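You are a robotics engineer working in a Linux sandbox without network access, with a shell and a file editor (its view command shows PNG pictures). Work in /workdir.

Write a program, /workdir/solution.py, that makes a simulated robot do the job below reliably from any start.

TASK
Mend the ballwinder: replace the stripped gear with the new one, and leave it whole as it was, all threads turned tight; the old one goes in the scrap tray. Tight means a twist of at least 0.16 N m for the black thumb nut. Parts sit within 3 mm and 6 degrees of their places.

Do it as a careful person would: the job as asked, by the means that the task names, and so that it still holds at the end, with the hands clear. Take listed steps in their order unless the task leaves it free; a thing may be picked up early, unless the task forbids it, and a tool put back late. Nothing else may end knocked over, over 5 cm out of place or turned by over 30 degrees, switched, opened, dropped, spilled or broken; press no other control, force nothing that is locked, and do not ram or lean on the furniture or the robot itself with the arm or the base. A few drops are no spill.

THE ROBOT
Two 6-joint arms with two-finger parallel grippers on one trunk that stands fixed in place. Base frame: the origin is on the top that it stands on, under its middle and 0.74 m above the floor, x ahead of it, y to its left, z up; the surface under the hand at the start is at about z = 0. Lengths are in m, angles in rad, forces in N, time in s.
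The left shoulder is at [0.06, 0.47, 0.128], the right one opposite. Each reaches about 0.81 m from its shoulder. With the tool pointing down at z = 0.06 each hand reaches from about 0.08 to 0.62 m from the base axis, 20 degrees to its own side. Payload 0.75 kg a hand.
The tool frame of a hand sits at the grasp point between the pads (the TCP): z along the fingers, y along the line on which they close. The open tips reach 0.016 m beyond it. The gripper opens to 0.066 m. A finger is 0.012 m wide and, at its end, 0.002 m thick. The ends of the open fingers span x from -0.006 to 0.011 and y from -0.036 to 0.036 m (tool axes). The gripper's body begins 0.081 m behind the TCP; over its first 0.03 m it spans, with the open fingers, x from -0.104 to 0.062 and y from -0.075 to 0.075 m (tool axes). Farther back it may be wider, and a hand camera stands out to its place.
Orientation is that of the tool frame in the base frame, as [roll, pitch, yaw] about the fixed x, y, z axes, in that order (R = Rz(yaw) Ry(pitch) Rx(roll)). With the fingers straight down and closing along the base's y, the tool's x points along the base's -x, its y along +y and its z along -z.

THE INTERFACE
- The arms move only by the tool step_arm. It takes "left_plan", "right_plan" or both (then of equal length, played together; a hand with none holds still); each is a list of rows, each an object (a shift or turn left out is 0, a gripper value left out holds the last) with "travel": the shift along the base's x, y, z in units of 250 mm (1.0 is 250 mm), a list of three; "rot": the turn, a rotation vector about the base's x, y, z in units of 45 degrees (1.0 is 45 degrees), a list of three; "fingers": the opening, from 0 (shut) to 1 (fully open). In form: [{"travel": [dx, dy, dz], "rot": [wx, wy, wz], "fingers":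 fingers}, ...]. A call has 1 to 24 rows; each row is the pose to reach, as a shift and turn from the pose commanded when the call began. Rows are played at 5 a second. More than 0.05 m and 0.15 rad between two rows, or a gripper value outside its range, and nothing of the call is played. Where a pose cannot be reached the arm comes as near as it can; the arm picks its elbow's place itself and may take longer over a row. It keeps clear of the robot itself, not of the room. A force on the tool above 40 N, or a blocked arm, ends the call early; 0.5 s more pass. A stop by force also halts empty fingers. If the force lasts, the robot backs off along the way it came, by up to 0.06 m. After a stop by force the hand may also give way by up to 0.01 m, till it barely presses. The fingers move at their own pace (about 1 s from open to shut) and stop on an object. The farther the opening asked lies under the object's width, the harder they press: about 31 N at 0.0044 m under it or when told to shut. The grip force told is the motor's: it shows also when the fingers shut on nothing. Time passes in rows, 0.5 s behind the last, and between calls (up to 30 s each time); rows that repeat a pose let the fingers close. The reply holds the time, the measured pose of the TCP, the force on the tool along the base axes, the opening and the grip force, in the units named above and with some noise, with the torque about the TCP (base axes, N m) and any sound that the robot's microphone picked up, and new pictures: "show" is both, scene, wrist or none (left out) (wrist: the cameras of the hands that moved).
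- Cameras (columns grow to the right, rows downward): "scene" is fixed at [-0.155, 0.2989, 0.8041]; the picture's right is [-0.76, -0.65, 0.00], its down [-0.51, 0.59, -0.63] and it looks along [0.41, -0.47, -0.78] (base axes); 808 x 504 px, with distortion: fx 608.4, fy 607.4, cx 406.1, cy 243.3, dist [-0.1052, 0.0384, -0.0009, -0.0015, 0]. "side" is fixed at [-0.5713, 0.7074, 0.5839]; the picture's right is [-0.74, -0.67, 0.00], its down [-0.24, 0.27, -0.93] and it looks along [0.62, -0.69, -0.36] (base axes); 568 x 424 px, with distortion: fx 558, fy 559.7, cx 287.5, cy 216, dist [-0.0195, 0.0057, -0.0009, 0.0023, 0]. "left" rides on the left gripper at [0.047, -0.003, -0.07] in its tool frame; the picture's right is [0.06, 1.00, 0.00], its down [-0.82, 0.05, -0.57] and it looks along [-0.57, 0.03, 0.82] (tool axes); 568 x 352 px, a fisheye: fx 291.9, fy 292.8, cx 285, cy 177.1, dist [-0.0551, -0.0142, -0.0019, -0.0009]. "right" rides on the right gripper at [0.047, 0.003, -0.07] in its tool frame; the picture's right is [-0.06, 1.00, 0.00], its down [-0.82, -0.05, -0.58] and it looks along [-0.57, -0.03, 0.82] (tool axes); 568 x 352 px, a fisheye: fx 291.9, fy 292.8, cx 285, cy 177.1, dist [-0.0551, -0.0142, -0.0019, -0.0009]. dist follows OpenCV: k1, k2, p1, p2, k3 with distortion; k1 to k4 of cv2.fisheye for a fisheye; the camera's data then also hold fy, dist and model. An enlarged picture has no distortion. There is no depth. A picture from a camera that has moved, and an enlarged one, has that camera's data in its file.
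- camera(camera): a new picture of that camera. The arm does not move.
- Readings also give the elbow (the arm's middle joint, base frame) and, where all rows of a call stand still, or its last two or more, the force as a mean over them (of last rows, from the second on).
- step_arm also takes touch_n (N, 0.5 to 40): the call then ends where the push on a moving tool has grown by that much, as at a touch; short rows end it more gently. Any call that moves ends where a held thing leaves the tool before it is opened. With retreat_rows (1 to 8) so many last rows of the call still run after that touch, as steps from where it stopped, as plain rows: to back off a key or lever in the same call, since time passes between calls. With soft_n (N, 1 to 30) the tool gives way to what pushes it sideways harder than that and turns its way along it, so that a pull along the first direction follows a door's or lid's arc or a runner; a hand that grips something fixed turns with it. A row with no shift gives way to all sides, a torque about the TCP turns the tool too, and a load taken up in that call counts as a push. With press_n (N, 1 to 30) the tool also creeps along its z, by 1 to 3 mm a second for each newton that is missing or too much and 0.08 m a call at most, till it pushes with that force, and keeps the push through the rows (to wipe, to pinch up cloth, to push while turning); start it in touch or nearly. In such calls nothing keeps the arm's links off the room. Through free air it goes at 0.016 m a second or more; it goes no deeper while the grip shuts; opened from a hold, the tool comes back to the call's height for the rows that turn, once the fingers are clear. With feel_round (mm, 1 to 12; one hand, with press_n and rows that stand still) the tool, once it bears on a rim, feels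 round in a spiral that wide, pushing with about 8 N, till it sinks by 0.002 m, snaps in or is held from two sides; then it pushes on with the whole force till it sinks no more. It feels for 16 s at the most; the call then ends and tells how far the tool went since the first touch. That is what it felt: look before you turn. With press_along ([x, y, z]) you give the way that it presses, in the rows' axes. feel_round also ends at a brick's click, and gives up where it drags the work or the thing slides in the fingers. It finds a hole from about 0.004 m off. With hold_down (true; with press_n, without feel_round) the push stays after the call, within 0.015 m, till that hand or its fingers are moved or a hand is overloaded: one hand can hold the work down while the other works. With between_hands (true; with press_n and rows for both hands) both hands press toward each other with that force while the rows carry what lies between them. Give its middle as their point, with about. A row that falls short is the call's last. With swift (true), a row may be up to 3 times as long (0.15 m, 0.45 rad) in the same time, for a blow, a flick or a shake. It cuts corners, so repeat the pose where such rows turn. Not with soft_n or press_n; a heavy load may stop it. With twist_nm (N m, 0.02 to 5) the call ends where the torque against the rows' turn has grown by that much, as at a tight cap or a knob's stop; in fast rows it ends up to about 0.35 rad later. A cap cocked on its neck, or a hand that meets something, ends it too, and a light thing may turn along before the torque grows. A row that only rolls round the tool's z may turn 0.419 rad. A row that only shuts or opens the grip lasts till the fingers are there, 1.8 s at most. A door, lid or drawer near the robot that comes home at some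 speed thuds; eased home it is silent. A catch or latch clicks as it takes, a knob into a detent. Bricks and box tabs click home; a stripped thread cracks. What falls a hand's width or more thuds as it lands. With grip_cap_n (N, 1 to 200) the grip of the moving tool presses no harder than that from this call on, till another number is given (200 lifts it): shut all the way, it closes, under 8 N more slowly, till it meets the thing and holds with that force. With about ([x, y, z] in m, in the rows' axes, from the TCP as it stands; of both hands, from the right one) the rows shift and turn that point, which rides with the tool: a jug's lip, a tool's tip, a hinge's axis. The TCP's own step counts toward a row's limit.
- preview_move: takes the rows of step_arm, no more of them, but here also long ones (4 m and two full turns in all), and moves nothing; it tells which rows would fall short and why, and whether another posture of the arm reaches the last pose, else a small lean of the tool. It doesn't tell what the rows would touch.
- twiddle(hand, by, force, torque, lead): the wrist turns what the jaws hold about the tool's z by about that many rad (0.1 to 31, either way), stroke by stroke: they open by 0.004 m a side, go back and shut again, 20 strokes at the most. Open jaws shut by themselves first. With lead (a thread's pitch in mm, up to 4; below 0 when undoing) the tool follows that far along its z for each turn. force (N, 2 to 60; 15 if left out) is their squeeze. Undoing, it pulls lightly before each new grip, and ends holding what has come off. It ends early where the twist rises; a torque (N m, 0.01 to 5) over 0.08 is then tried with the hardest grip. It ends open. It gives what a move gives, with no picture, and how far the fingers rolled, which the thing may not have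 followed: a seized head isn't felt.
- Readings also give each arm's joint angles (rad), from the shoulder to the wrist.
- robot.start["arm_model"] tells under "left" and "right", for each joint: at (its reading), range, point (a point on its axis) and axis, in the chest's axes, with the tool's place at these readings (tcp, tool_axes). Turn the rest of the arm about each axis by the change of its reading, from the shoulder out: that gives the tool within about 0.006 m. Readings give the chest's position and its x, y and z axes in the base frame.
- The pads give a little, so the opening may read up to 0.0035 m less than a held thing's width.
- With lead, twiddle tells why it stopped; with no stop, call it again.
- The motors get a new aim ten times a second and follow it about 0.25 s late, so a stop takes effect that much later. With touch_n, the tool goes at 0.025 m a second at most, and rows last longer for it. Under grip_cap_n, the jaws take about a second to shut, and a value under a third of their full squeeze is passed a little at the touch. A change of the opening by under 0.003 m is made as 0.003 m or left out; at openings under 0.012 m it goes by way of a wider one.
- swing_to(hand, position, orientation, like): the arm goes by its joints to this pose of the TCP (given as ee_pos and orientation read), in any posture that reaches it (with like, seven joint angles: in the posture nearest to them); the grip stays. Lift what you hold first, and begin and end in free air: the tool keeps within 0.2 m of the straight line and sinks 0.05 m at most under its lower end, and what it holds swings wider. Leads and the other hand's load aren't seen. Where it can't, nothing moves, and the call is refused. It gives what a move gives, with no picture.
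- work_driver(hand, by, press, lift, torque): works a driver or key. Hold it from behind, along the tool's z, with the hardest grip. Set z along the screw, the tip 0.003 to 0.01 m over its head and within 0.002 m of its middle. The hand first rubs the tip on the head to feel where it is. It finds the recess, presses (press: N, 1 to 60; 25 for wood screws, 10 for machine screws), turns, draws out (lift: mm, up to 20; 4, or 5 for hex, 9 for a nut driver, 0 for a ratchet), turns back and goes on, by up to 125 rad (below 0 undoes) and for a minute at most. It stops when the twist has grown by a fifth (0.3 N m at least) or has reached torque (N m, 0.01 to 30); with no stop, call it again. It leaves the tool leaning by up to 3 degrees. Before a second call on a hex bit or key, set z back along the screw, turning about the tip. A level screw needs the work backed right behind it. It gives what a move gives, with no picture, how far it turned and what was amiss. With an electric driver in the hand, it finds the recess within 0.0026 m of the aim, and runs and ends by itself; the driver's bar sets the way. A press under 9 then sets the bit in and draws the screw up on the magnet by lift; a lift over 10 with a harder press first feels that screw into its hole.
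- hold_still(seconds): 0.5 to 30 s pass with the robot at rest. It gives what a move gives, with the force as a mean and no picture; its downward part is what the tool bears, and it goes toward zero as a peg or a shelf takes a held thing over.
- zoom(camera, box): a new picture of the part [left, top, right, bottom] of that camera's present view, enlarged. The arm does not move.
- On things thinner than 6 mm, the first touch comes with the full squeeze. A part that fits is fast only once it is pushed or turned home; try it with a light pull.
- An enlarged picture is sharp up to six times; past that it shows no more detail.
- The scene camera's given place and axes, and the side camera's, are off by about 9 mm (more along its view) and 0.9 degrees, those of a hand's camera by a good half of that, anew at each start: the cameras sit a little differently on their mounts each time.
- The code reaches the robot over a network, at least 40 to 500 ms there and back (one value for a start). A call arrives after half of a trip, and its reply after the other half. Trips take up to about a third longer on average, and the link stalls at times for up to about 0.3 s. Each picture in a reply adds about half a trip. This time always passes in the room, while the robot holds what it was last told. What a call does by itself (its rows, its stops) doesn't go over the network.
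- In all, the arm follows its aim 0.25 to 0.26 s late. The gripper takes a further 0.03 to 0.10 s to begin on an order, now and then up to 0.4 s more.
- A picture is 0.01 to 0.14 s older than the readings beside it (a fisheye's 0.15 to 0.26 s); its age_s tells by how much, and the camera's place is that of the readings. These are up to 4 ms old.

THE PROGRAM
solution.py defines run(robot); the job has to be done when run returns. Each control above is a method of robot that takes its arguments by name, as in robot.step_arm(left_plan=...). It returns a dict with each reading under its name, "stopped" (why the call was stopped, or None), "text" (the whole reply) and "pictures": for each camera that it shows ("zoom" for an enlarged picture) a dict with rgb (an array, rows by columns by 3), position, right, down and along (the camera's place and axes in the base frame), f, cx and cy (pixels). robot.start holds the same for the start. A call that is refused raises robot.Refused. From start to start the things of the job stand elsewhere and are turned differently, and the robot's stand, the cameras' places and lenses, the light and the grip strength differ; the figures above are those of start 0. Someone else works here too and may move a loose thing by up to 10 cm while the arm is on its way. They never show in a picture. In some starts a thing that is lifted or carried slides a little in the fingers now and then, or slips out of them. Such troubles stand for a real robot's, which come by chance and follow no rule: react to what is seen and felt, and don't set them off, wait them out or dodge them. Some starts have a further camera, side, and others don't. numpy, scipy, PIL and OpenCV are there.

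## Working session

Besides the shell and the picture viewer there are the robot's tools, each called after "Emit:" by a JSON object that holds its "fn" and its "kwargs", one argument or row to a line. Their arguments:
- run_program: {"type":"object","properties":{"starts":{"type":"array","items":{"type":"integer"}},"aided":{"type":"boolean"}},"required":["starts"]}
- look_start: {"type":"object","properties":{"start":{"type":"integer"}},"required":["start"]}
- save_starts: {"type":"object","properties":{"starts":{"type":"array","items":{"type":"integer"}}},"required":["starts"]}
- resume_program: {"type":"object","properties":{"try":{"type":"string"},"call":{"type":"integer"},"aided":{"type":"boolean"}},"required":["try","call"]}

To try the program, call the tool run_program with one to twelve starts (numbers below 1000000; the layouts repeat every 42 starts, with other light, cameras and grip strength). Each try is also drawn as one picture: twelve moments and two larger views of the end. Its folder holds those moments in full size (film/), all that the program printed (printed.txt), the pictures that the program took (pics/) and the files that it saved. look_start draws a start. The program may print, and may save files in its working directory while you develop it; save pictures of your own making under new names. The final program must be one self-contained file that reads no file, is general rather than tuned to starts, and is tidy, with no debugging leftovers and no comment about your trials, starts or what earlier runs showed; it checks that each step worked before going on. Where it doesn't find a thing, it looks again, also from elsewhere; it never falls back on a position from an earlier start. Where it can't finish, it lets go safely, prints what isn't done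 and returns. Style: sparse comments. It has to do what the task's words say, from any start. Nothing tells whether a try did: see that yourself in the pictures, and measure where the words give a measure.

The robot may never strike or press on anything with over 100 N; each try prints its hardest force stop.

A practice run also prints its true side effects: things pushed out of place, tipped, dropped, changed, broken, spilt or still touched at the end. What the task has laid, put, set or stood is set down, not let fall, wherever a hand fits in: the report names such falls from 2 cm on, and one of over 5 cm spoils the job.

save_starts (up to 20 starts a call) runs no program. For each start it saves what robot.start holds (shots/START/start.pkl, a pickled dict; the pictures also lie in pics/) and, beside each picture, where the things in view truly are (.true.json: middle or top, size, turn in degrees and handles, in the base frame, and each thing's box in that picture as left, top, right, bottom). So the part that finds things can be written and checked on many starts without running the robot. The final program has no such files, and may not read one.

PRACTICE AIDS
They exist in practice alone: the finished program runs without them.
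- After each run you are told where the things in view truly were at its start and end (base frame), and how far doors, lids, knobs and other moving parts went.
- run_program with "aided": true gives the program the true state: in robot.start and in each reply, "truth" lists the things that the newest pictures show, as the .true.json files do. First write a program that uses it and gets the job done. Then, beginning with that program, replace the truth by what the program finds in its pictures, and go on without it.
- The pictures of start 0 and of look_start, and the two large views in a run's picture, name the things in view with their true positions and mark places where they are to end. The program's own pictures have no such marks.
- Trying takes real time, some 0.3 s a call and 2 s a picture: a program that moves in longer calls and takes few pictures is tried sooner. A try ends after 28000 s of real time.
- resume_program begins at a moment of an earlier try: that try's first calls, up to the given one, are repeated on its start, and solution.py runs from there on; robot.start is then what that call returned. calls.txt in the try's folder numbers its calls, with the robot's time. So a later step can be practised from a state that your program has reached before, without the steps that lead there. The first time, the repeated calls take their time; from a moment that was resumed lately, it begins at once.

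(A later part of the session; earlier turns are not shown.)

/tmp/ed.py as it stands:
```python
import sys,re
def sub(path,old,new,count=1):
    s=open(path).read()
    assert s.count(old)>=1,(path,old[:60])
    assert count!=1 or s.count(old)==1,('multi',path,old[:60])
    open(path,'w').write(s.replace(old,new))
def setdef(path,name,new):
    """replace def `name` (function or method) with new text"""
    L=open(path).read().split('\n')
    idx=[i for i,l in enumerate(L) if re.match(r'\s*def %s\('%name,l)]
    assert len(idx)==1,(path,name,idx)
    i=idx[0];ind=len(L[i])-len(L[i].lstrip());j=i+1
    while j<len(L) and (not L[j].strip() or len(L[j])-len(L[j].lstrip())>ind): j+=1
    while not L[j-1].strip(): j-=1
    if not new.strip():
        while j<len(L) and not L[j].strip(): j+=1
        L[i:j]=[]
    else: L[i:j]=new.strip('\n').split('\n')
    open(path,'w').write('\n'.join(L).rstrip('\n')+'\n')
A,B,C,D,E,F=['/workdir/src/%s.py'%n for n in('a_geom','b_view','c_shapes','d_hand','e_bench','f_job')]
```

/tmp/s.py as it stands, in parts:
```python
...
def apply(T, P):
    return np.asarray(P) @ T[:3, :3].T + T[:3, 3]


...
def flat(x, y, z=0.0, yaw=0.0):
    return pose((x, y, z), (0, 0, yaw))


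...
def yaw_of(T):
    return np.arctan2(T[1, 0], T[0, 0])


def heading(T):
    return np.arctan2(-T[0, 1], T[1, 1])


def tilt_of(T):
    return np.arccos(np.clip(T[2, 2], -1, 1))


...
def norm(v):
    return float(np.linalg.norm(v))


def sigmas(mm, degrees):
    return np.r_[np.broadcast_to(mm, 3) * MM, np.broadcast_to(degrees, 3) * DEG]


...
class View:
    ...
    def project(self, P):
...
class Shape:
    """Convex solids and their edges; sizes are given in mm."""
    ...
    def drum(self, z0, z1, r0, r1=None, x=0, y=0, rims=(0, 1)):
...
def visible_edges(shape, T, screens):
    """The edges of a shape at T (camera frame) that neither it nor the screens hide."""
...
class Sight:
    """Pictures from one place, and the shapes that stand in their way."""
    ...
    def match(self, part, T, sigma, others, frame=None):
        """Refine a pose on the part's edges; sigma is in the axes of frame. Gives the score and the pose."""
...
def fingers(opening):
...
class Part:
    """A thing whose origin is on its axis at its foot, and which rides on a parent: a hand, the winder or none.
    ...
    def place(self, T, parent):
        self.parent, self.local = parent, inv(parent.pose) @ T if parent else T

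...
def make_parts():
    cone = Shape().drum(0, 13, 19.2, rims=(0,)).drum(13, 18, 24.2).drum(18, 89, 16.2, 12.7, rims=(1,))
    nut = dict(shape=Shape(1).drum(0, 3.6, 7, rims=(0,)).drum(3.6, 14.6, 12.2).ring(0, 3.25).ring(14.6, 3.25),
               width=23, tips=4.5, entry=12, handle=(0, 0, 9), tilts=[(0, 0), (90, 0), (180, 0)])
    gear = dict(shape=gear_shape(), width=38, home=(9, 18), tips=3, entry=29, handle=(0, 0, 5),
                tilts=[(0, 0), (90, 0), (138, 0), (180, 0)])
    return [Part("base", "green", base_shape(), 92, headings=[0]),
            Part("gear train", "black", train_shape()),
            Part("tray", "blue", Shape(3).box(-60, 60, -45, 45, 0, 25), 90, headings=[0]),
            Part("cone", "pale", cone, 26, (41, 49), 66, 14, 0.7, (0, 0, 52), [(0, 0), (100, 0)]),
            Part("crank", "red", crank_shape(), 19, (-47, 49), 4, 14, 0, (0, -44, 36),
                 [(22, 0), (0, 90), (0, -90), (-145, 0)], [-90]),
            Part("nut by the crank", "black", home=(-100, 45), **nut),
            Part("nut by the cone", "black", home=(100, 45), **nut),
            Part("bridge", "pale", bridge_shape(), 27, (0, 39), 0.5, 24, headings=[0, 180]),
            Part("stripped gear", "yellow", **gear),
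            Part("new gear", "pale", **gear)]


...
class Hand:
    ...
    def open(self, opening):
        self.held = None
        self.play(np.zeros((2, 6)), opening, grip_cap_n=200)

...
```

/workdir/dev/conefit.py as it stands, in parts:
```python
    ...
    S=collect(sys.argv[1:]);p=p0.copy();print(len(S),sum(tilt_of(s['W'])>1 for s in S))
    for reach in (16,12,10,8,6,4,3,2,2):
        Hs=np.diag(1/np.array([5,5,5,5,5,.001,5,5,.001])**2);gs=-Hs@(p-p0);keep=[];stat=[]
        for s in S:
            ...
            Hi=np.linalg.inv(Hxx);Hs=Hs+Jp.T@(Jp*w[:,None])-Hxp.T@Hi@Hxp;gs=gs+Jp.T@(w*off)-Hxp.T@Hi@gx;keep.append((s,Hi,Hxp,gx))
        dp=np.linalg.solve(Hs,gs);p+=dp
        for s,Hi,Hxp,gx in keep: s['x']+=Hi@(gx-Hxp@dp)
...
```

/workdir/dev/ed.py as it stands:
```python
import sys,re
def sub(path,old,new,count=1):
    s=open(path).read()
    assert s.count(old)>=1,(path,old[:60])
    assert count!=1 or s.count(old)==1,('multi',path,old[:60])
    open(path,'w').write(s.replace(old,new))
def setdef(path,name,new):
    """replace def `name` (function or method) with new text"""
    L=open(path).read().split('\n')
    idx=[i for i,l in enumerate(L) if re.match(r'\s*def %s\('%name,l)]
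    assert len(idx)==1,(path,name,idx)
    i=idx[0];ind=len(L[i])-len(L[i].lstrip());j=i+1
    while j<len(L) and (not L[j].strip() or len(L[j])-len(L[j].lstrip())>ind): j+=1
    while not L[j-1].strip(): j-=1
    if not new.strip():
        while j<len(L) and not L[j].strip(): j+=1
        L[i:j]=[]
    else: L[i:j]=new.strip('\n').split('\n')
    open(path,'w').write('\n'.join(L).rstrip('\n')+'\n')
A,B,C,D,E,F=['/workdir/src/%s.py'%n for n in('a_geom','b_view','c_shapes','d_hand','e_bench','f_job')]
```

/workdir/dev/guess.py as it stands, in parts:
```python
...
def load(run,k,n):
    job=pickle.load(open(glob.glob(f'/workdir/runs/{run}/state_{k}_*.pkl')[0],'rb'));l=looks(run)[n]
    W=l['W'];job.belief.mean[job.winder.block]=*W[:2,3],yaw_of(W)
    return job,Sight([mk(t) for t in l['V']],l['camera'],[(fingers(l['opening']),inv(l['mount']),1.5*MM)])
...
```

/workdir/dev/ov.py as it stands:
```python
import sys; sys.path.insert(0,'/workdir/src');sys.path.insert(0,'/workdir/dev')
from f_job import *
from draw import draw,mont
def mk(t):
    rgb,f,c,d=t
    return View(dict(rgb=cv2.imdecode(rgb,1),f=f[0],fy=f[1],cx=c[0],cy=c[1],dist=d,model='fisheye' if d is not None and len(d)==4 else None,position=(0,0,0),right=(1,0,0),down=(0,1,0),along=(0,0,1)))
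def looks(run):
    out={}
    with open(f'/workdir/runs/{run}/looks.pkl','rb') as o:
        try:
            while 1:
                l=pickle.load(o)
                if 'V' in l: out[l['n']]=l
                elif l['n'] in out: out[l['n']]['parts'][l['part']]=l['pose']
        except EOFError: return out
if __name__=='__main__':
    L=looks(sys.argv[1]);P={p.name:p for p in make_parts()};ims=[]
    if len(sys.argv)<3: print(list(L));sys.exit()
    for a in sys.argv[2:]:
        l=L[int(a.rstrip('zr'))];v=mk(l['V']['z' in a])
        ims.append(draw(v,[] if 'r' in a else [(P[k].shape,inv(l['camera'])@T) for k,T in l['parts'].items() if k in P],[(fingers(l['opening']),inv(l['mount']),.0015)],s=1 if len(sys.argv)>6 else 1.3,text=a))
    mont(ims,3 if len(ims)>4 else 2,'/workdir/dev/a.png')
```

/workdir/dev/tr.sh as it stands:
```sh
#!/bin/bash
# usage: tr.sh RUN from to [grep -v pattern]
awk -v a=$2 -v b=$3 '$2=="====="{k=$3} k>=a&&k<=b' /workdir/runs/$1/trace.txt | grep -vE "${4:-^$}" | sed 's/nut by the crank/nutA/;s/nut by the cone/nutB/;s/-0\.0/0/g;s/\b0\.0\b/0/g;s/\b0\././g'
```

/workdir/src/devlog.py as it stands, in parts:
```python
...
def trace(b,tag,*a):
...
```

View /workdir/dev/a.png

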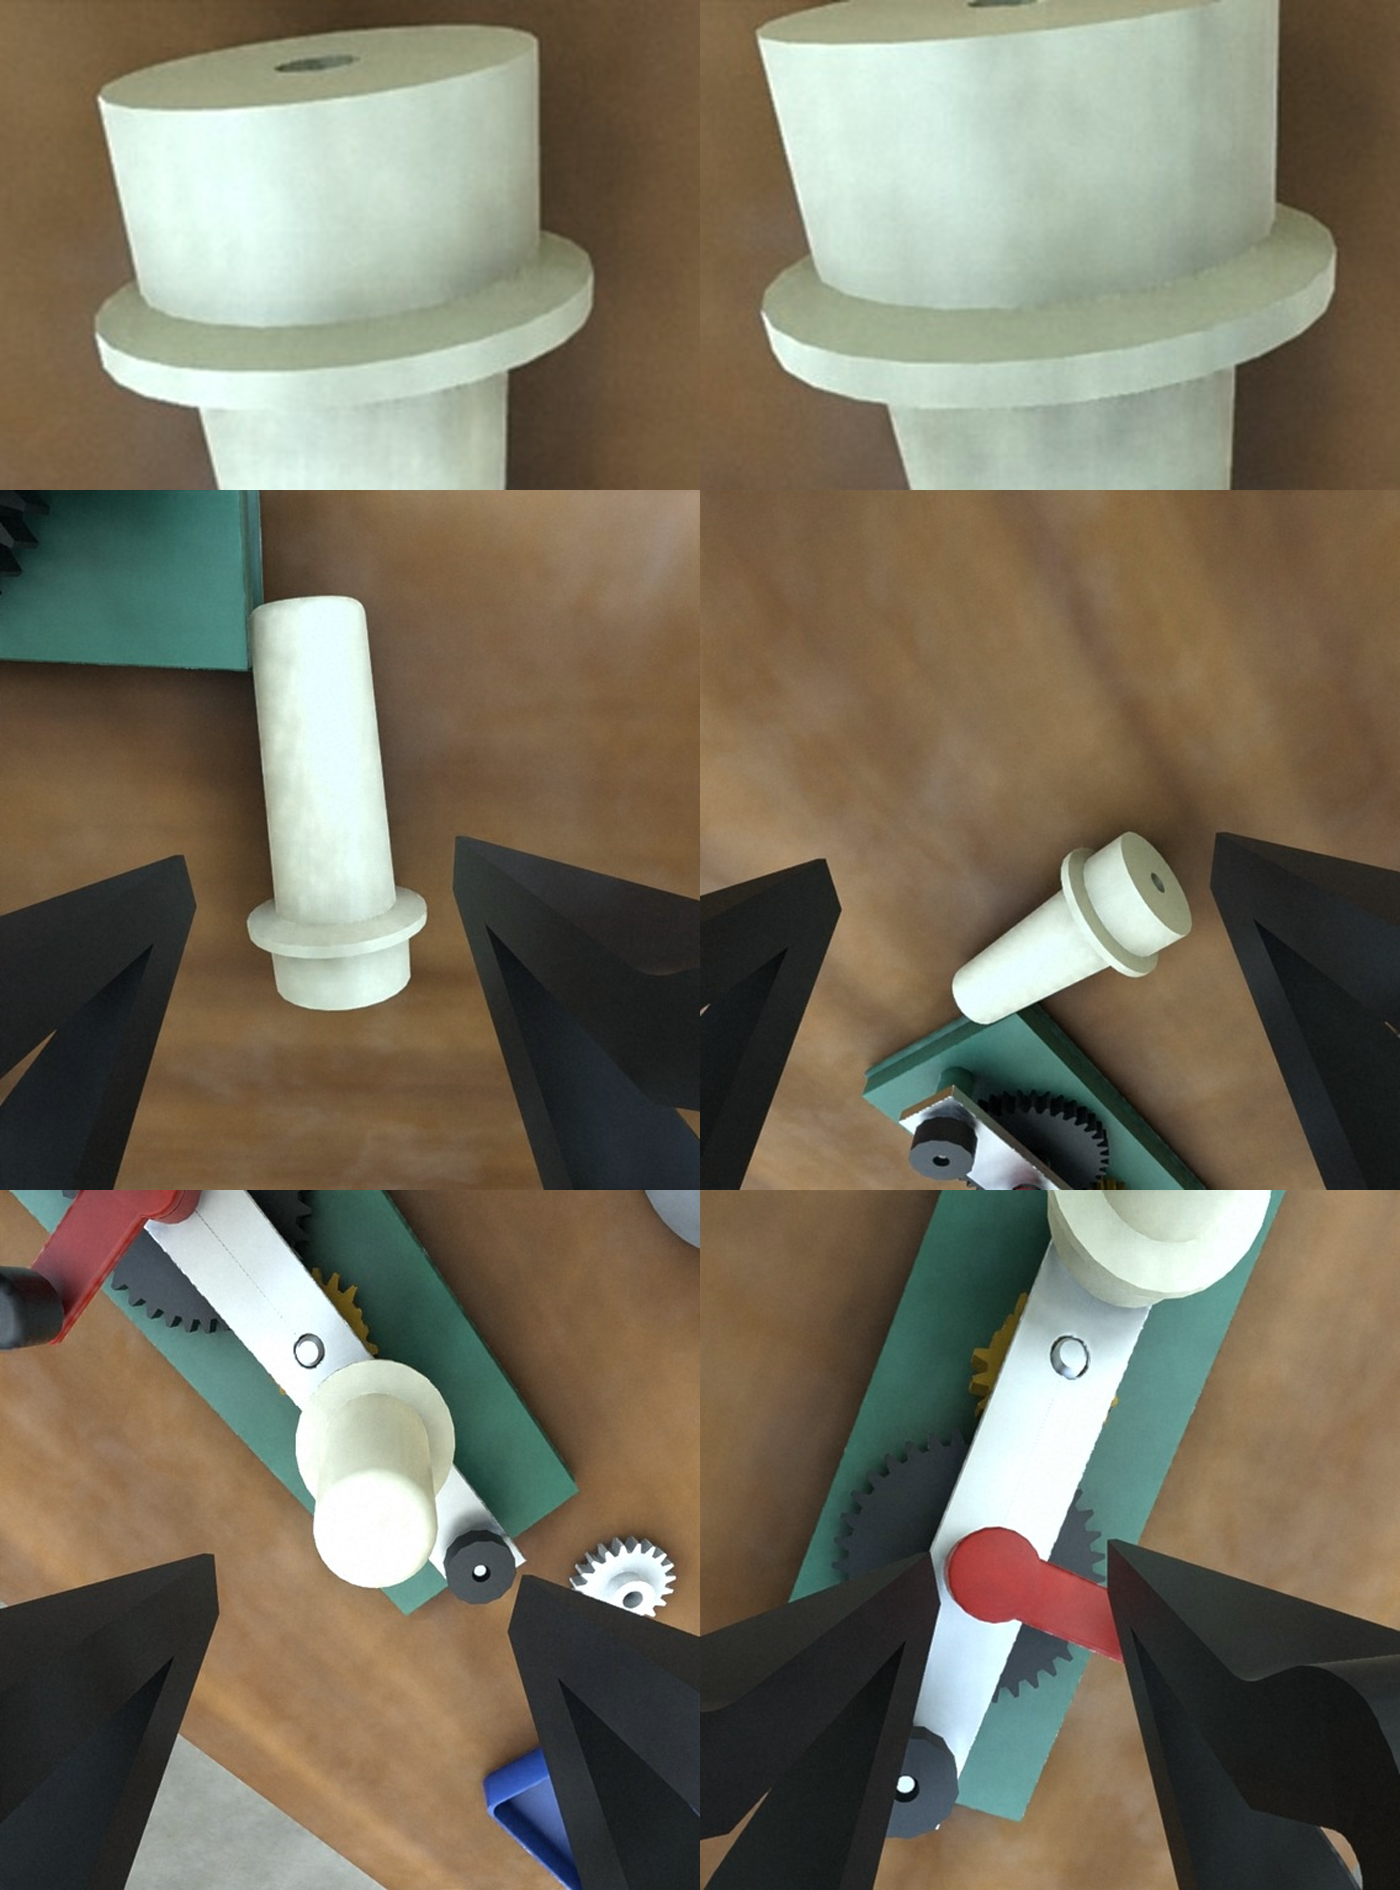

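```bash
cd /workdir && grep -h -A12 '"winding cone"' start0/pics/*.json shots/0/pics/*true.json 2>/dev/null | tr -d ' \n' | cut -c1-500; echo; python3 - <<'EOF'
import json,glob
for f in glob.glob('/workdir/shots/0/**/*true.json',recursive=True)[:1]:
    d=json.load(open(f))
    for t in (d if isinstance(d,list) else d.get('things',d)):
        if 'cone' in str(t): print(t)
EOF
sed -i 's/^p0=.*/p0=np.array([0,19.1,19.1,17,20,24.2,16.2,12.3,89.5]);np.set_printoptions(suppress=True,linewidth=200)/; s/\[5,5,5,5,5,.001,5,5,.001\]/[.001,5,5,5,5,.001,5,5,5]/; s/(16,12,10,8,6,4,3,2,2)/(16,12,8,6,4,4,3,3,2,2,2)/; s/dp=np.linalg.solve(Hs,gs);/dp=np.linalg.solve(Hs,gs)*(reach<5);/' dev/conefit.py; python3 dev/conefit.py 054_start192 054_start191 054_start168 049_start50 049_start66 048_start17 052_start150 052_start151 2>&1 | grep -v Warn | cut -c1-330 | tail -7
```

```text
{"time_s":0.0,"things":[{"name":"largedrivegear","centre":[0.14,0.097,0.035],"size":[0.071,0.071,0.056],"yaw":-90.0,"tilt":0,"foot_top_z":[0.007,0.063],"box":[176,-121,276,-85]},{"name":"spindlepinion","centre":[0.14,0.009,0.035],"size":[0.023,0.023,0.056],"yaw":-90.0,"tilt":0,"foot_top_z":[0.007,0.063],"box":[129,-100,157,-84]},{"name":"newgear","centre":[0.114,-0.157,0.01],"size":[0.039,0.039,0.02],"yaw":-24.0,"tilt":0,"foot_top_z":[0.0,0.02]},{"name":"bridgeplate","centre":[0.14,0.05,0.042],"

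{'name': 'winding cone', 'centre': [0.14, 0.009, 0.094], 'size': [0.048, 0.048, 0.09], 'yaw': -90.0, 'tilt': 0, 'foot_top_z': [0.049, 0.139], 'box': [246, 243, 270, 291]}
4 [-0.   19.14 19.01 17.19 19.96 24.2  16.24 12.44 89.49] [['0.89/1.00', '0.85/1.00', '0.91/0.96', '0.72/0.89', '0.69/0.86', '0.97/0.99', '0.85/0.94'], ['0.83/0.89', '0.79/0.89', '0.72/0.82', '0.68/0.93', '0.77/0.87', '0.81/0.95', '0.93/1.00']]
3 [-0.   19.14 19.02 17.21 19.99 24.2  16.23 12.46 89.52] [['0.89/1.00', '0.84/1.00', '0.91/0.95', '0.73/0.87', '0.69/0.81', '0.97/0.99', '0.86/0.93'], ['0.83/0.88', '0.80/0.89', '0.75/0.83', '0.68/0.86', '0.78/0.83', '0.81/0.93', '0.94/0.99']]
3 [-0.   19.13 19.02 17.22 20.   24.2  16.23 12.47 89.54] [['0.87/1.00', '0.84/1.00', '0.91/0.95', '0.72/0.86', '0.71/0.81', '0.97/0.99', '0.86/0.93'], ['0.83/0.87', '0.80/0.89', '0.75/0.83', '0.66/0.86', '0.78/0.83', '0.81/0.93', '0.94/0.99']]
2 [-0.   19.13 19.04 17.23 20.04 24.2  16.23 12.49 89.6 ] [['0.89/0.97', '0.85/0.99', '0.91/0.95', '0.72/0.83', '0.71/0.76', '0.97/0.98', '0.87/0.91'], ['0.83/0.86', '0.80/0.87', '0.76/0.81', '0.66/0.79', '0.78/0.79', '0.83/0.90', '0.95/0.98']]
2 [-0.   19.13 19.05 17.23 20.07 24.2  16.23 12.5  89.63] [['0.86/0.97', '0.84/0.99', '0.91/0.95', '0.71/0.82', '0.71/0.76', '0.97/0.98', '0.87/0.91'], ['0.83/0.86', '0.80/0.87', '0.75/0.81', '0.65/0.78', '0.78/0.81', '0.83/0.90', '0.95/0.98']]
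2 [-0.   19.13 19.05 17.23 20.08 24.2  16.22 12.5  89.65] [['0.87/0.97', '0.83/0.99', '0.91/0.95', '0.71/0.82', '0.71/0.76', '0.97/0.98', '0.87/0.91'], ['0.83/0.85', '0.81/0.87', '0.75/0.81', '0.65/0.78', '0.78/0.81', '0.83/0.90', '0.95/0.98']]
seated shift [-0.05  0.01 -0.12 -0.08 -0.04 -0.  ] [0.1  0.08 0.54 0.17 0.15 0.  ]
```

```bash
cd /workdir && cat > dev/conecmp.py <<'EOF'
import sys,re,glob,warnings; sys.path.insert(0,'/workdir/dev');warnings.simplefilter('ignore')
from ov import *
np.set_printoptions(suppress=True,linewidth=200,precision=2)
P={p.name:p for p in make_parts()}
shapes=dict(old=Shape().drum(0, 13, 19.2, rims=(0,)).drum(13, 18, 24.2).drum(18, 89, 16.2, 12.7, rims=(1,)),
 new=Shape().drum(0, 17.2, 19.1, rims=(0,)).drum(17.2, 20.1, 24.2).drum(20.1, 89.6, 16.2, 12.5, rims=(1,)))
res={}
for run in sys.argv[1:]:
    L=looks(run);lines=open(f'runs/{run}/trace.txt').read().split('\n');step=0;last={}
    for i,ln in enumerate(lines):
        if '=====' in ln: step=int(ln.split()[2])
        if ' locate cone' not in ln or '-175' in ln: continue
        n=int(ln.split()[0])
        if n not in L or n in last: continue
        last[n]=1
        l=L[n];s=Sight([mk(v) for v in l['V']],l['camera'],[(fingers(l['opening']),inv(l['mount']),.0015)])
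        for k,T in l['parts'].items(): P[k].place(T,None)
        others=[P[k] for k in l['parts'] if k not in('cone','tray')];T0=l['parts']['cone']
        nxt=lines[i+1]
        kind='lying' if tilt_of(T0)>1 else 'landed' if 'LANDED' in nxt else 'gate' if 'sink' in nxt and step==12 and T0[2,3]>.06 else 'seated' if 'cone' in l['fitted'] else 'table' if T0[2,3]<.005 else 'held'
        H=l['camera']@inv(l['mount'])
        for name,sh in shapes.items():
            part=Part('cone','pale',sh)
            if kind in('landed','gate','held'): sg,fr=sigmas([3,.5,3],[1.2,5,7]),H
            elif kind=='seated': T0=l['W']@P['cone'].home;sg,fr=sigmas(1,[1.5,1.5,7]),T0
            else: sg,fr=sigmas([7,7,2],[3,3,7] if kind=='lying' else [.5,.5,7]),flat(*T0[:3,3],yaw_of(T0))
            sc,T=s.match(part,T0,sg,others,fr)
            R=flat(0,0,0,-heading(H))[:3,:3];d=R@(T[:3,3]-(l['W']@P['cone'].home if kind in('landed','gate','seated') else T0*[[1],[1],[0],[1]])[:3,3])/MM
            res.setdefault((kind,name),[]).append(np.r_[sc,d,(R@T[:3,2])[:2]/DEG])
for k in sorted(res):
    a=np.array(res[k]);print(k,len(a),'min score %.2f'%a[:,0].min(),np.median(a,0),a.std(0))
EOF
python3 dev/conecmp.py $(ls runs | grep -E '^05[02]_') 054_start192 054_start168 049_start50 049_start66 048_start17
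```

```text
Traceback (most recent call last):
  File "/workdir/dev/conecmp.py", line 11, in <module>
    if '=====' in ln: step=int(ln.split()[2])
                               ~~~~~~~~~~^^^
IndexError: list index out of range
```

```bash
cd /workdir && sed -i "s/if '=====' in ln: step=int(ln.split()\[2\])/if m:=re.search(r'===== (\\\\d+) ',ln): step=int(m[1])/" dev/conecmp.py && time python3 dev/conecmp.py $(ls runs | grep -E '^05[02]_') 054_start192 054_start168 049_start50 049_start66 048_start17
```

```text
('gate', 'new') 39 min score 0.71 [ 0.82  0.48 -0.08 25.47 -0.08 -0.09] [0.04 1.01 0.64 1.38 0.58 0.26]
('gate', 'old') 39 min score 0.61 [ 0.71  0.8  -0.05 25.61 -0.1  -0.04] [0.05 0.98 0.67 1.18 0.37 0.18]
('held', 'new') 183 min score 0.00 [ 0.81 -0.06  0.   49.25  0.08 -0.  ] [ 0.22  3.78  4.   25.37  2.13  0.56]
('held', 'old') 183 min score 0.00 [ 0.69  0.    0.   50.35  0.    0.  ] [ 0.2   3.43  4.34 25.03  2.03  0.61]
('landed', 'new') 39 min score 0.71 [0.81 0.73 0.23 1.17 0.31 0.  ] [0.04 0.57 0.56 5.87 0.48 0.26]
('landed', 'old') 39 min score 0.62 [ 0.72  1.07  0.08  2.09 -0.01  0.02] [0.05 0.54 0.56 5.98 0.51 0.19]
('lying', 'new') 52 min score 0.73 [ 0.84  0.18 -0.03 28.   56.32  0.2 ] [ 0.06  1.54  0.08 10.45 56.28  0.59]
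('lying', 'old') 52 min score 0.33 [ 0.52 -0.   -0.   27.74 55.8   0.04] [ 0.08  0.35  0.06 10.61 56.32  0.57]
('seated', 'new') 115 min score 0.69 [ 0.84  0.27  0.01 -0.25 -0.39  0.02] [0.04 0.55 0.29 0.82 0.35 0.22]
('seated', 'old') 115 min score 0.63 [ 0.74  0.42  0.02 -0.16 -0.27 -0.02] [0.05 0.56 0.29 0.72 0.46 0.23]
('table', 'new') 123 min score 0.68 [ 0.86 -0.16 -0.01  0.74 -0.11  0.11] [0.05 0.2  0.06 0.59 0.2  0.18]
('table', 'old') 123 min score 0.40 [ 0.75  0.    0.    0.89 -0.06  0.08] [0.06 0.18 0.05 0.65 0.29 0.18]
real	1m19.232s
user	2m35.173s
sys	0m1.629s
```

```bash
cd /workdir && python3 - <<'EOF'
import sys; sys.path.insert(0,'dev')
from ed import *
sub(C,"cone = Shape().drum(0, 13, 19.2, rims=(0,)).drum(13, 18, 24.2).drum(18, 89, 16.2, 12.7, rims=(1,))","cone = Shape().drum(0, 17.2, 19.1, rims=(0,)).drum(17.2, 20.1, 24.2).drum(20.1, 89.6, 16.2, 12.5, rims=(1,))")
sub(C,"66, 14, 0.7, (0, 0, 52)","66, 14, 0.4, (0, 0, 52)")
import re,glob,numpy as np
res={}
for f in glob.glob('runs/05[0234]_*/trace.txt')+glob.glob('runs/04[89]_*/trace.txt'):
    for ln in open(f):
        m=re.match(r'(\d+) locate (.*?) \[.*?\] ([-\d.]+) ([-\d.]+) (True|False) true-est \[(.*?)\] tilt (\d+)',ln)
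        if m and np.linalg.norm(np.array(m[6].split(),float))<6:
            t=int(m[7]);res.setdefault((m[2][:5],0 if t<40 else 1 if t<120 else 2),[]).append((float(m[3]),float(m[4]),m[5]=='True'))
for k in sorted(res):
    a=np.array(res[k]);print(k,len(a),'score',np.percentile(a[:,0],[0,2,10,50]).round(2),'share',np.percentile(a[:,1],[0,2,10,50]).round(2),'fails',int((1-a[:,2]).sum()))
EOF
dev/tr.sh 054_start191 12 12 'sink' | cut -c1-170 | head -90
```

```text
('bridg', 0) 899 score [0.   0.72 0.79 0.87] share [0.   0.69 0.84 0.94] fails 2
('bridg', 2) 2 score [0.94 0.94 0.94 0.95] share [0.86 0.86 0.86 0.86] fails 0
('cone', 0) 888 score [0.13 0.6  0.66 0.75] share [0.76 0.91 0.96 0.99] fails 5
('cone', 1) 70 score [0.33 0.33 0.36 0.52] share [0.62 0.62 0.62 0.8 ] fails 23
('crank', 0) 872 score [0.31 0.49 0.56 0.67] share [0.21 0.38 0.46 0.58] fails 6
('crank', 1) 116 score [0.36 0.4  0.56 0.67] share [0.09 0.25 0.3  0.48] fails 14
('new g', 0) 597 score [0.79 0.84 0.87 0.91] share [0.45 0.76 0.82 0.89] fails 0
('new g', 1) 14 score [0.77 0.77 0.78 0.84] share [0.37 0.37 0.5  0.88] fails 0
('new g', 2) 29 score [0.76 0.79 0.83 0.95] share [0.64 0.75 0.87 0.9 ] fails 0
('nut b', 0) 4272 score [0.14 0.61 0.7  0.82] share [0.56 0.74 0.83 0.97] fails 7
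('nut b', 1) 117 score [0.14 0.23 0.75 0.85] share [0.   0.   0.   0.94] fails 13
('nut b', 2) 71 score [0.57 0.59 0.62 0.86] share [0.72 0.75 0.9  0.95] fails 0
('strip', 0) 383 score [0.   0.55 0.59 0.64] share [0.45 0.58 0.64 0.74] fails 4
('tray', 0) 54 score [0.51 0.58 0.69 0.83] share [0.65 0.79 0.84 0.97] fails 1
1242 ===== 12 fit the cone t=1559 real=2115
1243 route left [210.0 380.0 260.0] roll -.2 lack 0 z [115.2 260.0]
1245 route right [24.3 -147.1 141.0] roll -.4 lack 0 z [264.4 141.0]
1250 look r [-.1 -.6 1.0 .1 .2 0] [-.2 .5 -.1] .79
1250 locate cone [.2 -5.2 -.5 .2 -.1 -.1] .89 .99 True true-est [-1.8 2.9 -2.4] tilt 0
1255 look r [-.1 -.3 .3 0 .1 -.1] [0 .2 .1] .71
1255 locate cone [-.2 .1 0 0 0 .1] .83 .98 True true-est [-1.7 3.3 -2.5] tilt 0
1259 look r [-.3 -.3 .1 0 .1 0] [.2 .3 0] .69
1259 locate cone [-.4 -.1 .1 -.1 .1 .2] .74 .99 True true-est [-1.9 3.8 -2.6] tilt 0
1262 hand round r tip [206.4 -117.8 67.5] ax [0 -.2] roll -.4 F [.9 -.9 -3.9] Tz .03 op 46.1
1263 hand shut r tip [206.3 -117.8 67.6] ax [-.1 -.2] roll -.4 F [.4 .6 -.4] Tz .02 op 25.6
1263 hand up r tip [206.3 -117.8 67.6] ax [-.1 -.2] roll -.4 F [.4 .6 -.4] Tz .02 op 25.6
1267 look r [0 -.1 .3 0 0 -.1] [0 .1 0] .79
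1267 locate cone [.2 0 -.1 0 -.1 .3] .63 .99 True true-est [-1.4 3.7 -3.1] tilt 0
1267 route right [142.2 12.1 166.1] roll -.1 lack 0 z [142.3 166.1]
1268 DROP cone [88.6 -34.7 81.2]
1269 SETBACK the cone slipped out of the fingers
1270 !! step_arm heard: thud, thud
1271 route right [210.0 -380.0 260.0] roll .2 lack 0 z [201.3 260.0]
1274 route right [100.5 -99.3 125.0] roll 0 lack 0 z [261.1 125.0]
1279 look r [.4 .7 -1.3 .1 -.1 .1] [-.2 -.5 -.2] .77
1279 spot cone [-168.0 27.7 -53.5 96.5 25.3 -21.8] tilt 100 .61 .22 true-est [-79.8 -73.8 -740.1] tilt 100
1279 spot cone [-168.0 -132.4 -53.5 -31.5 119.9 102.5] tilt 100 .70 .08 true-est [-151.2 -74.2 -740.1] tilt 100
1279 spot cone [-169.4 -93.0 -81.4 -1.0 -.4 -29.5] tilt 0 .62 .03 true-est [-156.1 -72.8 -765] tilt 100
1279 locate cone [-.4 0 -7.8 -.1 -1.0 .1] .21 .36 False true-est [-15.9 -274.8 -809.2] tilt 100
1279 route right [210.0 -380.0 260.0] roll .2 lack 0 z [121.7 260.0]
1282 route left [247.7 360.1 145.2] roll 0 lack 0 z [261.5 145.2]
1287 look l [.3 .3 -.2 .1 -.2 .3] [.1 -.2 -.2] .80
1287 spot cone [197.3 332.4 -53.5 -31.5 119.9 102.5] tilt 100 .75 .30 true-est [316.4 -435.7 -740.1] tilt 100
1287 spot cone [198.1 337.4 -53.5 -31.5 119.9 102.5] tilt 100 .75 .30 true-est [321.5 -436.5 -740.1] tilt 100
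1287 spot cone [196.9 332.7 -53.5 -31.5 119.9 102.5] tilt 100 .75 .29 true-est [316.7 -435.3 -740.1] tilt 100
1287 locate cone [0 0 0 0 0 0] .00 .00 False true-est [-16 -276 -817] tilt 100
1288 route left [-90.6 167.4 205.2] roll 0 lack 0 z [146.0 205.2]
1293 look l [.3 .1 -.4 .2 -.1 0] [-.2 .1 0] .81
1293 locate cone [0 .1 -4.1 -.3 .1 0] .23 .31 False true-est [-15.7 -276.1 -812.9] tilt 100
1293 route left [210.0 380.0 260.0] roll -.2 lack 0 z [203.1 260.0]
1295 route right [75.5 -174.6 170.0] roll 0 lack 0 z [262.4 170.0]
1300 look r [.1 -.6 -.8 .1 -.1 -.1] [-.1 .1 0] .78
1300 route right [210.0 -380.0 260.0] roll .2 lack 0 z [168.9 260.0]
1302 route left [248.7 336.9 145.0] roll 0 lack 0 z [261.2 145.0]
1307 look l [.4 0 -.1 .1 -.1 -.1] [-.3 0 .1] .79
1307 spot cone [207.4 323.1 -52.7 -33.5 120.4 103.1] tilt 100 .77 .39 true-est [306.6 -445.9 -740.7] tilt 100
1307 spot cone [207.4 323.1 -52.7 -33.5 120.4 103.2] tilt 100 .76 .39 true-est [306.6 -445.9 -740.7] tilt 100
1307 spot cone [198.4 419.0 -53.5 96.5 25.3 -21.8] tilt 100 .92 .30 true-est [313.8 -438.1 -740.1] tilt 100
1307 locate cone [0 0 0 0 0 0] .00 .00 False true-est [-16 -276 -817] tilt 100
1307 route left [286.7 344.9 80.8] roll 0 lack 0 z [142.9 120.8]
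1312 look l no winder
1312 spot cone [-1.7 -.4 .7 -.9 0 -.2] tilt 101 .74 .41 true-est [306.1 -444.3 -740.7] tilt 100
1312 spot cone [-1.8 -.4 .7 -.9 0 -.2] tilt 101 .73 .41 true-est [306.1 -444.3 -740.7] tilt 100
1312 spot cone [-9.6 98.1 -.8 0 .5 178.3] tilt 100 .90 .16 true-est [316.1 -437.5 -740.1] tilt 100
1312 locate cone [0 0 0 0 0 0] .00 .00 False true-est [-16 -276 -817] tilt 100
1312 route left [75.9 135.2 170.0] roll 0 lack 0 z [79.7 170.0]
1317 look l [.2 0 -.9 -.1 .1 0] [-.1 0 0] .84
1317 route left [367.1 114.9 244.7] roll .6 lack 0 z [166.0 244.7]
1322 look l no winder
1322 spot cone [222.3 89.8 -53.5 96.5 25.3 -21.8] tilt 100 .61 .27 true-est [-15.3 -464.1 -740.1] tilt 100
1322 spot cone [323.8 -55.0 -53.5 87.0 -87.9 -102.1] tilt 100 .68 .20 true-est [-93.2 -527.8 -740.1] tilt 100
1322 locate cone [0 0 0 0 0 0] .00 .00 False true-est [-16 -276 -817] tilt 100
1322 route left [210.0 380.0 260.0] roll -.2 lack 0 z [241.2 260.0]
1324 route right [203.6 -166.5 170.0] roll 0 lack 0 z [261.5 170.0]
1329 look r [-.2 -.4 .9 0 -.2 0] [.2 .2 .1] .70
1329 route right [210.0 -380.0 260.0] roll .2 lack 0 z [170.2 260.0]
1331 route left [259.2 348.7 145.1] roll 0 lack 0 z [260.5 145.1]
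1336 look l [.2 .1 -.1 0 0 0] [-.1 -.1 0] .74
1336 spot cone [197.6 419.1 -53.5 96.5 25.3 -21.8] tilt 100 .86 .31 true-est [313.5 -437.9 -740.1] tilt 100
1336 spot cone [197.6 419.8 -53.5 96.5 25.3 -21.8] tilt 100 .87 .25 true-est [314.2 -437.8 -740.1] tilt 100
1336 spot cone [197.3 420.7 -53.5 96.5 25.3 -21.8] tilt 100 .86 .24 true-est [315.1 -437.6 -740.1] tilt 100
1336 locate cone [0 0 0 0 0 0] .00 .00 False true-est [-16 -276 -817] tilt 100
1336 route left [206.5 128.4 170.0] roll 0 lack 0 z [143.4 170.0]
1341 look l [-.4 .6 4.4 -.5 -.7 0] [.2 -.3 0] .70
1341 route left [316.1 50.3 145.6] roll .6 lack 0 z [171.5 145.6]
1346 look l no winder
1346 locate cone [0 0 0 0 0 0] .00 .00 False true-est [-16 -276 -817] tilt 100
1346 route left [210.0 380.0 260.0] roll -.2 lack 0 z [136.6 260.0]
1348 route right [73.2 -304.7 170.0] roll 0 lack 0 z [260.5 170.0]
1353 look r [-.1 -.3 -.6 -.2 -.2 0] [0 0 0] .74
1353 route right [210.0 -380.0 260.0] roll .2 lack 0 z [169.6 260.0]
1355 route left [265.0 254.0 145.4] roll 0 lack 0 z [260.7 145.4]
1360 look l [.3 -.1 .3 .2 -.1 0] [-.2 0 .1] .75
1360 spot cone [198.3 329.7 -53.5 -31.5 119.9 102.5] tilt 100 .62 .34 true-est [312.9 -438.5 -740.1] tilt 100
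1360 spot cone [199.5 320.8 -53.5 -31.5 119.9 102.5] tilt 100 .63 .33 true-est [304.1 -439.8 -740.1] tilt 100
1360 spot cone [199.1 324.1 -53.5 -31.5 119.9 102.5] tilt 100 .63 .31 true-est [307.3 -439.3 -740.1] tilt 100
1360 locate cone [0 0 0 0 0 0] .00 .02 False true-est [-16 -276 -817] tilt 100
1360 route left [210.0 380.0 260.0] roll -.2 lack 0 z [143.0 260.0]
1362 route right [190.3 -289.0 170.0] roll 0 lack 0 z [258.8 170.0]
1367 look r no winder
1367 route right [-37.3 -183.5 145.2] roll 0 lack 0 z [171.4 145.2]
1372 look r [-.2 -.3 .1 -.1 -.1 0] [0 .1 0] .67
1372 spot cone [-166.3 -25.8 -53.5 93.7 -72.6 -93.5] tilt 100 .67 .19 true-est [-77.3 -32.8 -740.1] tilt 100
1372 spot cone [-168.2 -26.6 -53.5 93.7 -72.6 -93.5] tilt 100 .69 .17 true-est [-78.1 -30.9 -740.1] tilt 100
```

```bash
cd /workdir && python3 - <<'EOF'
import re,glob,numpy as np
for f in sorted(glob.glob('runs/05[0234]_*/trace.txt')+glob.glob('runs/04[89]_*/trace.txt')):
    seen=set()
    for ln in open(f):
        m=re.match(r'(\d+) locate (.*?) \[.*?\] ([-\d.]+) ([-\d.]+) (False) true-est \[(.*?)\] tilt (\d+)',ln)
        if m and np.linalg.norm(np.array(m[6].split(),float))<6 and m[2]!='cone' and m[1] not in seen:
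            seen.add(m[1]);print(f.split('/')[1],ln.strip()[:130])
EOF
```

```text
048_start0 955 locate stripped gear [0.0 -0.1 -0.0 0.0 -0.0 0.1] 0.31 0.65 False true-est [-2.2 -1 -0.3] tilt 0
048_start0 1129 locate stripped gear [0.0 0.0 0.0 0.0 -0.0 -0.0] 0.00 0.62 False true-est [-1.9 -1.4 -0] tilt 0
048_start2 1308 locate nut by the cone [0.4 0.2 -0.4 -0.3 -0.2 -3.3] 0.35 0.00 False true-est [-1.5 1.1 -1.8] tilt 90
048_start2 1328 locate nut by the cone [0.8 0.2 0.0 -0.0 -0.0 -1.1] 0.85 0.00 False true-est [-1.8 0.2 -1.9] tilt 90
048_start2 1348 locate nut by the cone [0.7 0.4 0.1 0.1 0.1 -0.5] 0.83 0.00 False true-est [-1.5 0.3 -1.5] tilt 90
048_start2 1368 locate nut by the cone [1.7 -0.0 -0.0 -0.4 -0.3 -0.3] 0.86 0.00 False true-est [-2.1 0 -2.5] tilt 90
048_start2 1388 locate nut by the cone [0.8 0.1 -0.0 -0.0 -0.0 -0.5] 0.18 0.00 False true-est [-0.6 2.4 -2.9] tilt 90
048_start2 1408 locate nut by the cone [1.7 -0.1 0.0 -0.3 -0.3 -0.4] 0.82 0.00 False true-est [-2.3 -0 -2.7] tilt 90
048_start2 1428 locate nut by the cone [0.0 -1.0 -0.0 0.0 0.0 -0.7] 0.14 0.00 False true-est [-1.7 3.4 -3.4] tilt 90
048_start22 1343 locate crank [-1.1 0.4 -1.5 1.5 3.3 0.6] 0.68 0.29 False true-est [1.9 -1.8 -0.8] tilt 90
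048_start22 1363 locate crank [-0.5 0.3 -0.9 0.3 3.2 1.3] 0.62 0.25 False true-est [2.6 -1.9 -1.6] tilt 90
048_start22 1382 locate crank [0.4 -0.6 -0.3 -1.2 -0.2 -0.7] 0.69 0.25 False true-est [1.8 -1.4 -0.5] tilt 90
048_start22 1402 locate crank [-0.2 0.1 -0.3 -1.0 2.4 0.9] 0.64 0.27 False true-est [2.8 -1.7 -1.2] tilt 90
048_start22 1427 locate crank [0.2 0.1 0.3 -0.2 -0.5 0.3] 0.62 0.25 False true-est [2.7 -1.8 -1.2] tilt 90
048_start9 1641 locate crank [18.0 0.2 5.9 0.7 -13.7 -0.5] 0.38 0.41 False true-est [1.2 0.4 -2.6] tilt 50
049_start42 982 locate nut by the crank [1.4 1.7 -3.8 -0.9 -0.5 -1.4] 0.37 0.86 False true-est [3.3 1.2 1.4] tilt 0
049_start44 568 locate nut by the crank [-1.8 4.5 -3.7 -0.7 -0.2 0.1] 0.30 0.85 False true-est [3.4 1.5 1.9] tilt 0
049_start50 413 locate nut by the cone [2.0 4.7 -6.7 -2.6 2.8 9.8] 0.34 0.96 False true-est [0.4 1.6 3.7] tilt 0
049_start50 516 locate nut by the crank [0.4 0.3 -1.3 -0.1 0.1 0.0] 0.41 0.99 False true-est [0.5 0.1 -0.4] tilt 0
049_start64 1418 locate crank [-4.7 3.0 -0.5 3.6 11.0 4.3] 0.40 0.61 False true-est [1.7 -0.7 2.5] tilt 90
053_start157 706 locate crank [1.8 -2.4 -0.2 0.4 -0.5 -2.2] 0.41 0.64 False true-est [0.8 0.7 4.2] tilt 21
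053_start157 711 locate crank [3.2 -3.3 -0.1 0.2 -0.0 -5.1] 0.31 0.21 False true-est [-0.1 0.3 3.9] tilt 21
053_start157 807 locate crank [-2.4 -6.2 -0.0 0.4 0.4 2.3] 0.60 0.86 False true-est [-3.2 2.6 3.9] tilt 21
053_start159 781 locate crank [0.7 -1.4 -0.3 0.3 -0.2 1.5] 0.51 0.63 False true-est [1.3 -2.6 3.3] tilt 21
053_start163 759 locate bridge [-0.0 -0.1 -0.8 1.2 0.1 -0.2] 0.35 0.35 False true-est [-0.1 0 -2.2] tilt 0
053_start163 764 locate bridge [0.0 0.0 0.0 0.0 0.0 -0.0] 0.00 0.00 False true-est [0 0 -3] tilt 0
053_start176 363 locate crank [-1.7 8.3 -2.4 -10.0 1.2 -2.1] 0.37 0.67 False true-est [2.5 -0.7 1.3] tilt 21
053_start189 1057 locate nut by the cone [36.8 48.2 1.6 -0.1 0.1 0.0] 0.14 0.75 False true-est [1.4 -0.6 -0.9] tilt 0
053_start203 513 locate crank [0.2 -0.4 -1.8 -1.2 5.9 -0.9] 0.36 0.09 False true-est [-1 -3.2 -2.7] tilt 91
054_start165 780 locate tray [-0.4 3.5 -0.4 0.1 0.5 0.0] 0.58 0.83 False true-est [-1.1 3.6 1.8] tilt 0
054_start191 559 locate nut by the crank [3.5 4.6 -3.6 -2.6 1.8 1.1] 0.28 0.84 False true-est [2 -1.2 1.2] tilt 0
054_start42 930 locate nut by the crank [4.5 4.3 -4.5 -2.8 3.2 1.5] 0.41 0.92 False true-est [2.7 -3.3 1.6] tilt 0
```

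```bash
cd /workdir && cat > dev/crop.py <<'EOF'
import sys; sys.path.insert(0,'/workdir/dev')
from ov import *
P={p.name:p for p in make_parts()};name=sys.argv[1];ims=[]
for a in sys.argv[2:]:
    if '_' in a: L=looks(a);continue
    l=L[int(a)];v=mk(l['V'][1]);T=inv(l['camera'])@l['parts'][name];p=P[name]
    uv=v.project(apply(T,p.corners));c=(uv.min(0)+uv.max(0))/2;s=480/(np.ptp(uv,axis=0).max()*1.15)
    im=cv2.warpAffine(v.rgb.astype(np.uint8),np.c_[np.eye(2)*s,240-c*s],(480,480),flags=cv2.INTER_CUBIC)
    im=(255*(im/255)**.7).astype(np.uint8)
    A,D=visible_edges(p.shape,T,[(fingers(l['opening']),inv(l['mount']),.0015)])
    for u in (v.project(apply(T,A))-c)*s+240: cv2.circle(im,tuple(np.int32(u*16)),18,(0,255,255),-1,shift=4)
    cv2.putText(im,a,(5,18),0,.6,(255,255,0),2);ims.append(im)
ims+=[0*ims[0]]*(-len(ims)%3)
cv2.imwrite('/workdir/dev/a.png',np.vstack([np.hstack(ims[k:k+3]) for k in range(0,len(ims),3)])[...,::-1])
EOF
grep "locate crank" runs/052_start150/trace.txt | cut -c1-120; python3 dev/crop.py crank 048_start22 1343 1382 049_start64 1418 052_start150 $(grep "locate crank" runs/052_start150/trace.txt | awk '{print $1}' | sed -n '1p;3p;5p;7p;9p;12p')
```

```text
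292 locate crank [0.2 0.7 -0.4 0.4 1.6 0.6] 0.77 0.56 True true-est [-1.1 0.4 1] tilt 0
296 locate crank [-0.1 -0.1 0.5 0.0 0.2 -0.1] 0.71 0.56 True true-est [-1 0.4 0.6] tilt 0
301 locate crank [-0.1 -0.0 -0.2 0.0 0.8 -0.0] 0.73 0.63 True true-est [-1 0.5 1] tilt 0
322 locate crank [-0.2 -0.4 0.8 -0.3 -1.6 1.2] 0.57 0.59 True true-est [-0.6 -0.2 -1.1] tilt 3
327 locate crank [-0.1 0.4 -1.4 -0.4 -0.3 -0.4] 0.60 0.65 True true-est [1 0.6 -0.7] tilt 1
341 locate crank [1.5 4.1 -1.2 3.2 1.1 1.6] 0.72 0.64 True true-est [-0.3 0.3 0] tilt 4
1117 locate crank [-4.2 1.1 0.4 -0.2 -1.2 0.0] 0.76 0.60 True true-est [1.3 -0.3 -0.2] tilt 4
1122 locate crank [-0.6 -0.3 0.5 0.3 1.4 0.9] 0.74 0.61 True true-est [1.9 -0.5 -0.9] tilt 4
1127 locate crank [0.3 -0.4 -0.1 0.1 -1.1 -0.6] 0.73 0.65 True true-est [2.4 -0.5 -0.8] tilt 4
1137 locate crank [0.1 0.7 -0.8 -0.3 -0.0 0.6] 0.72 0.61 True true-est [1.2 -0.4 -0.2] tilt 4
1145 locate crank [0.1 -0.1 0.2 -0.1 -1.2 0.2] 0.64 0.55 True true-est [0.4 0.3 0.8] tilt 1
1149 locate crank [-0.0 0.0 0.0 0.0 0.1 -0.1] 0.61 0.58 True true-est [0.1 0.9 1.3] tilt 0
1166 locate crank [-0.1 -0.0 0.1 -0.0 -0.0 0.0] 0.66 0.58 True true-est [0.6 0.6 0.4] tilt 1
1174 locate crank [-0.1 -0.0 0.1 -0.1 0.6 0.0] 0.60 0.60 True true-est [0.9 -0.1 0.7] tilt 0
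1178 locate crank [0.0 0.0 -0.1 0.0 0.2 -0.2] 0.67 0.60 True true-est [0.9 -0 0.8] tilt 0
```

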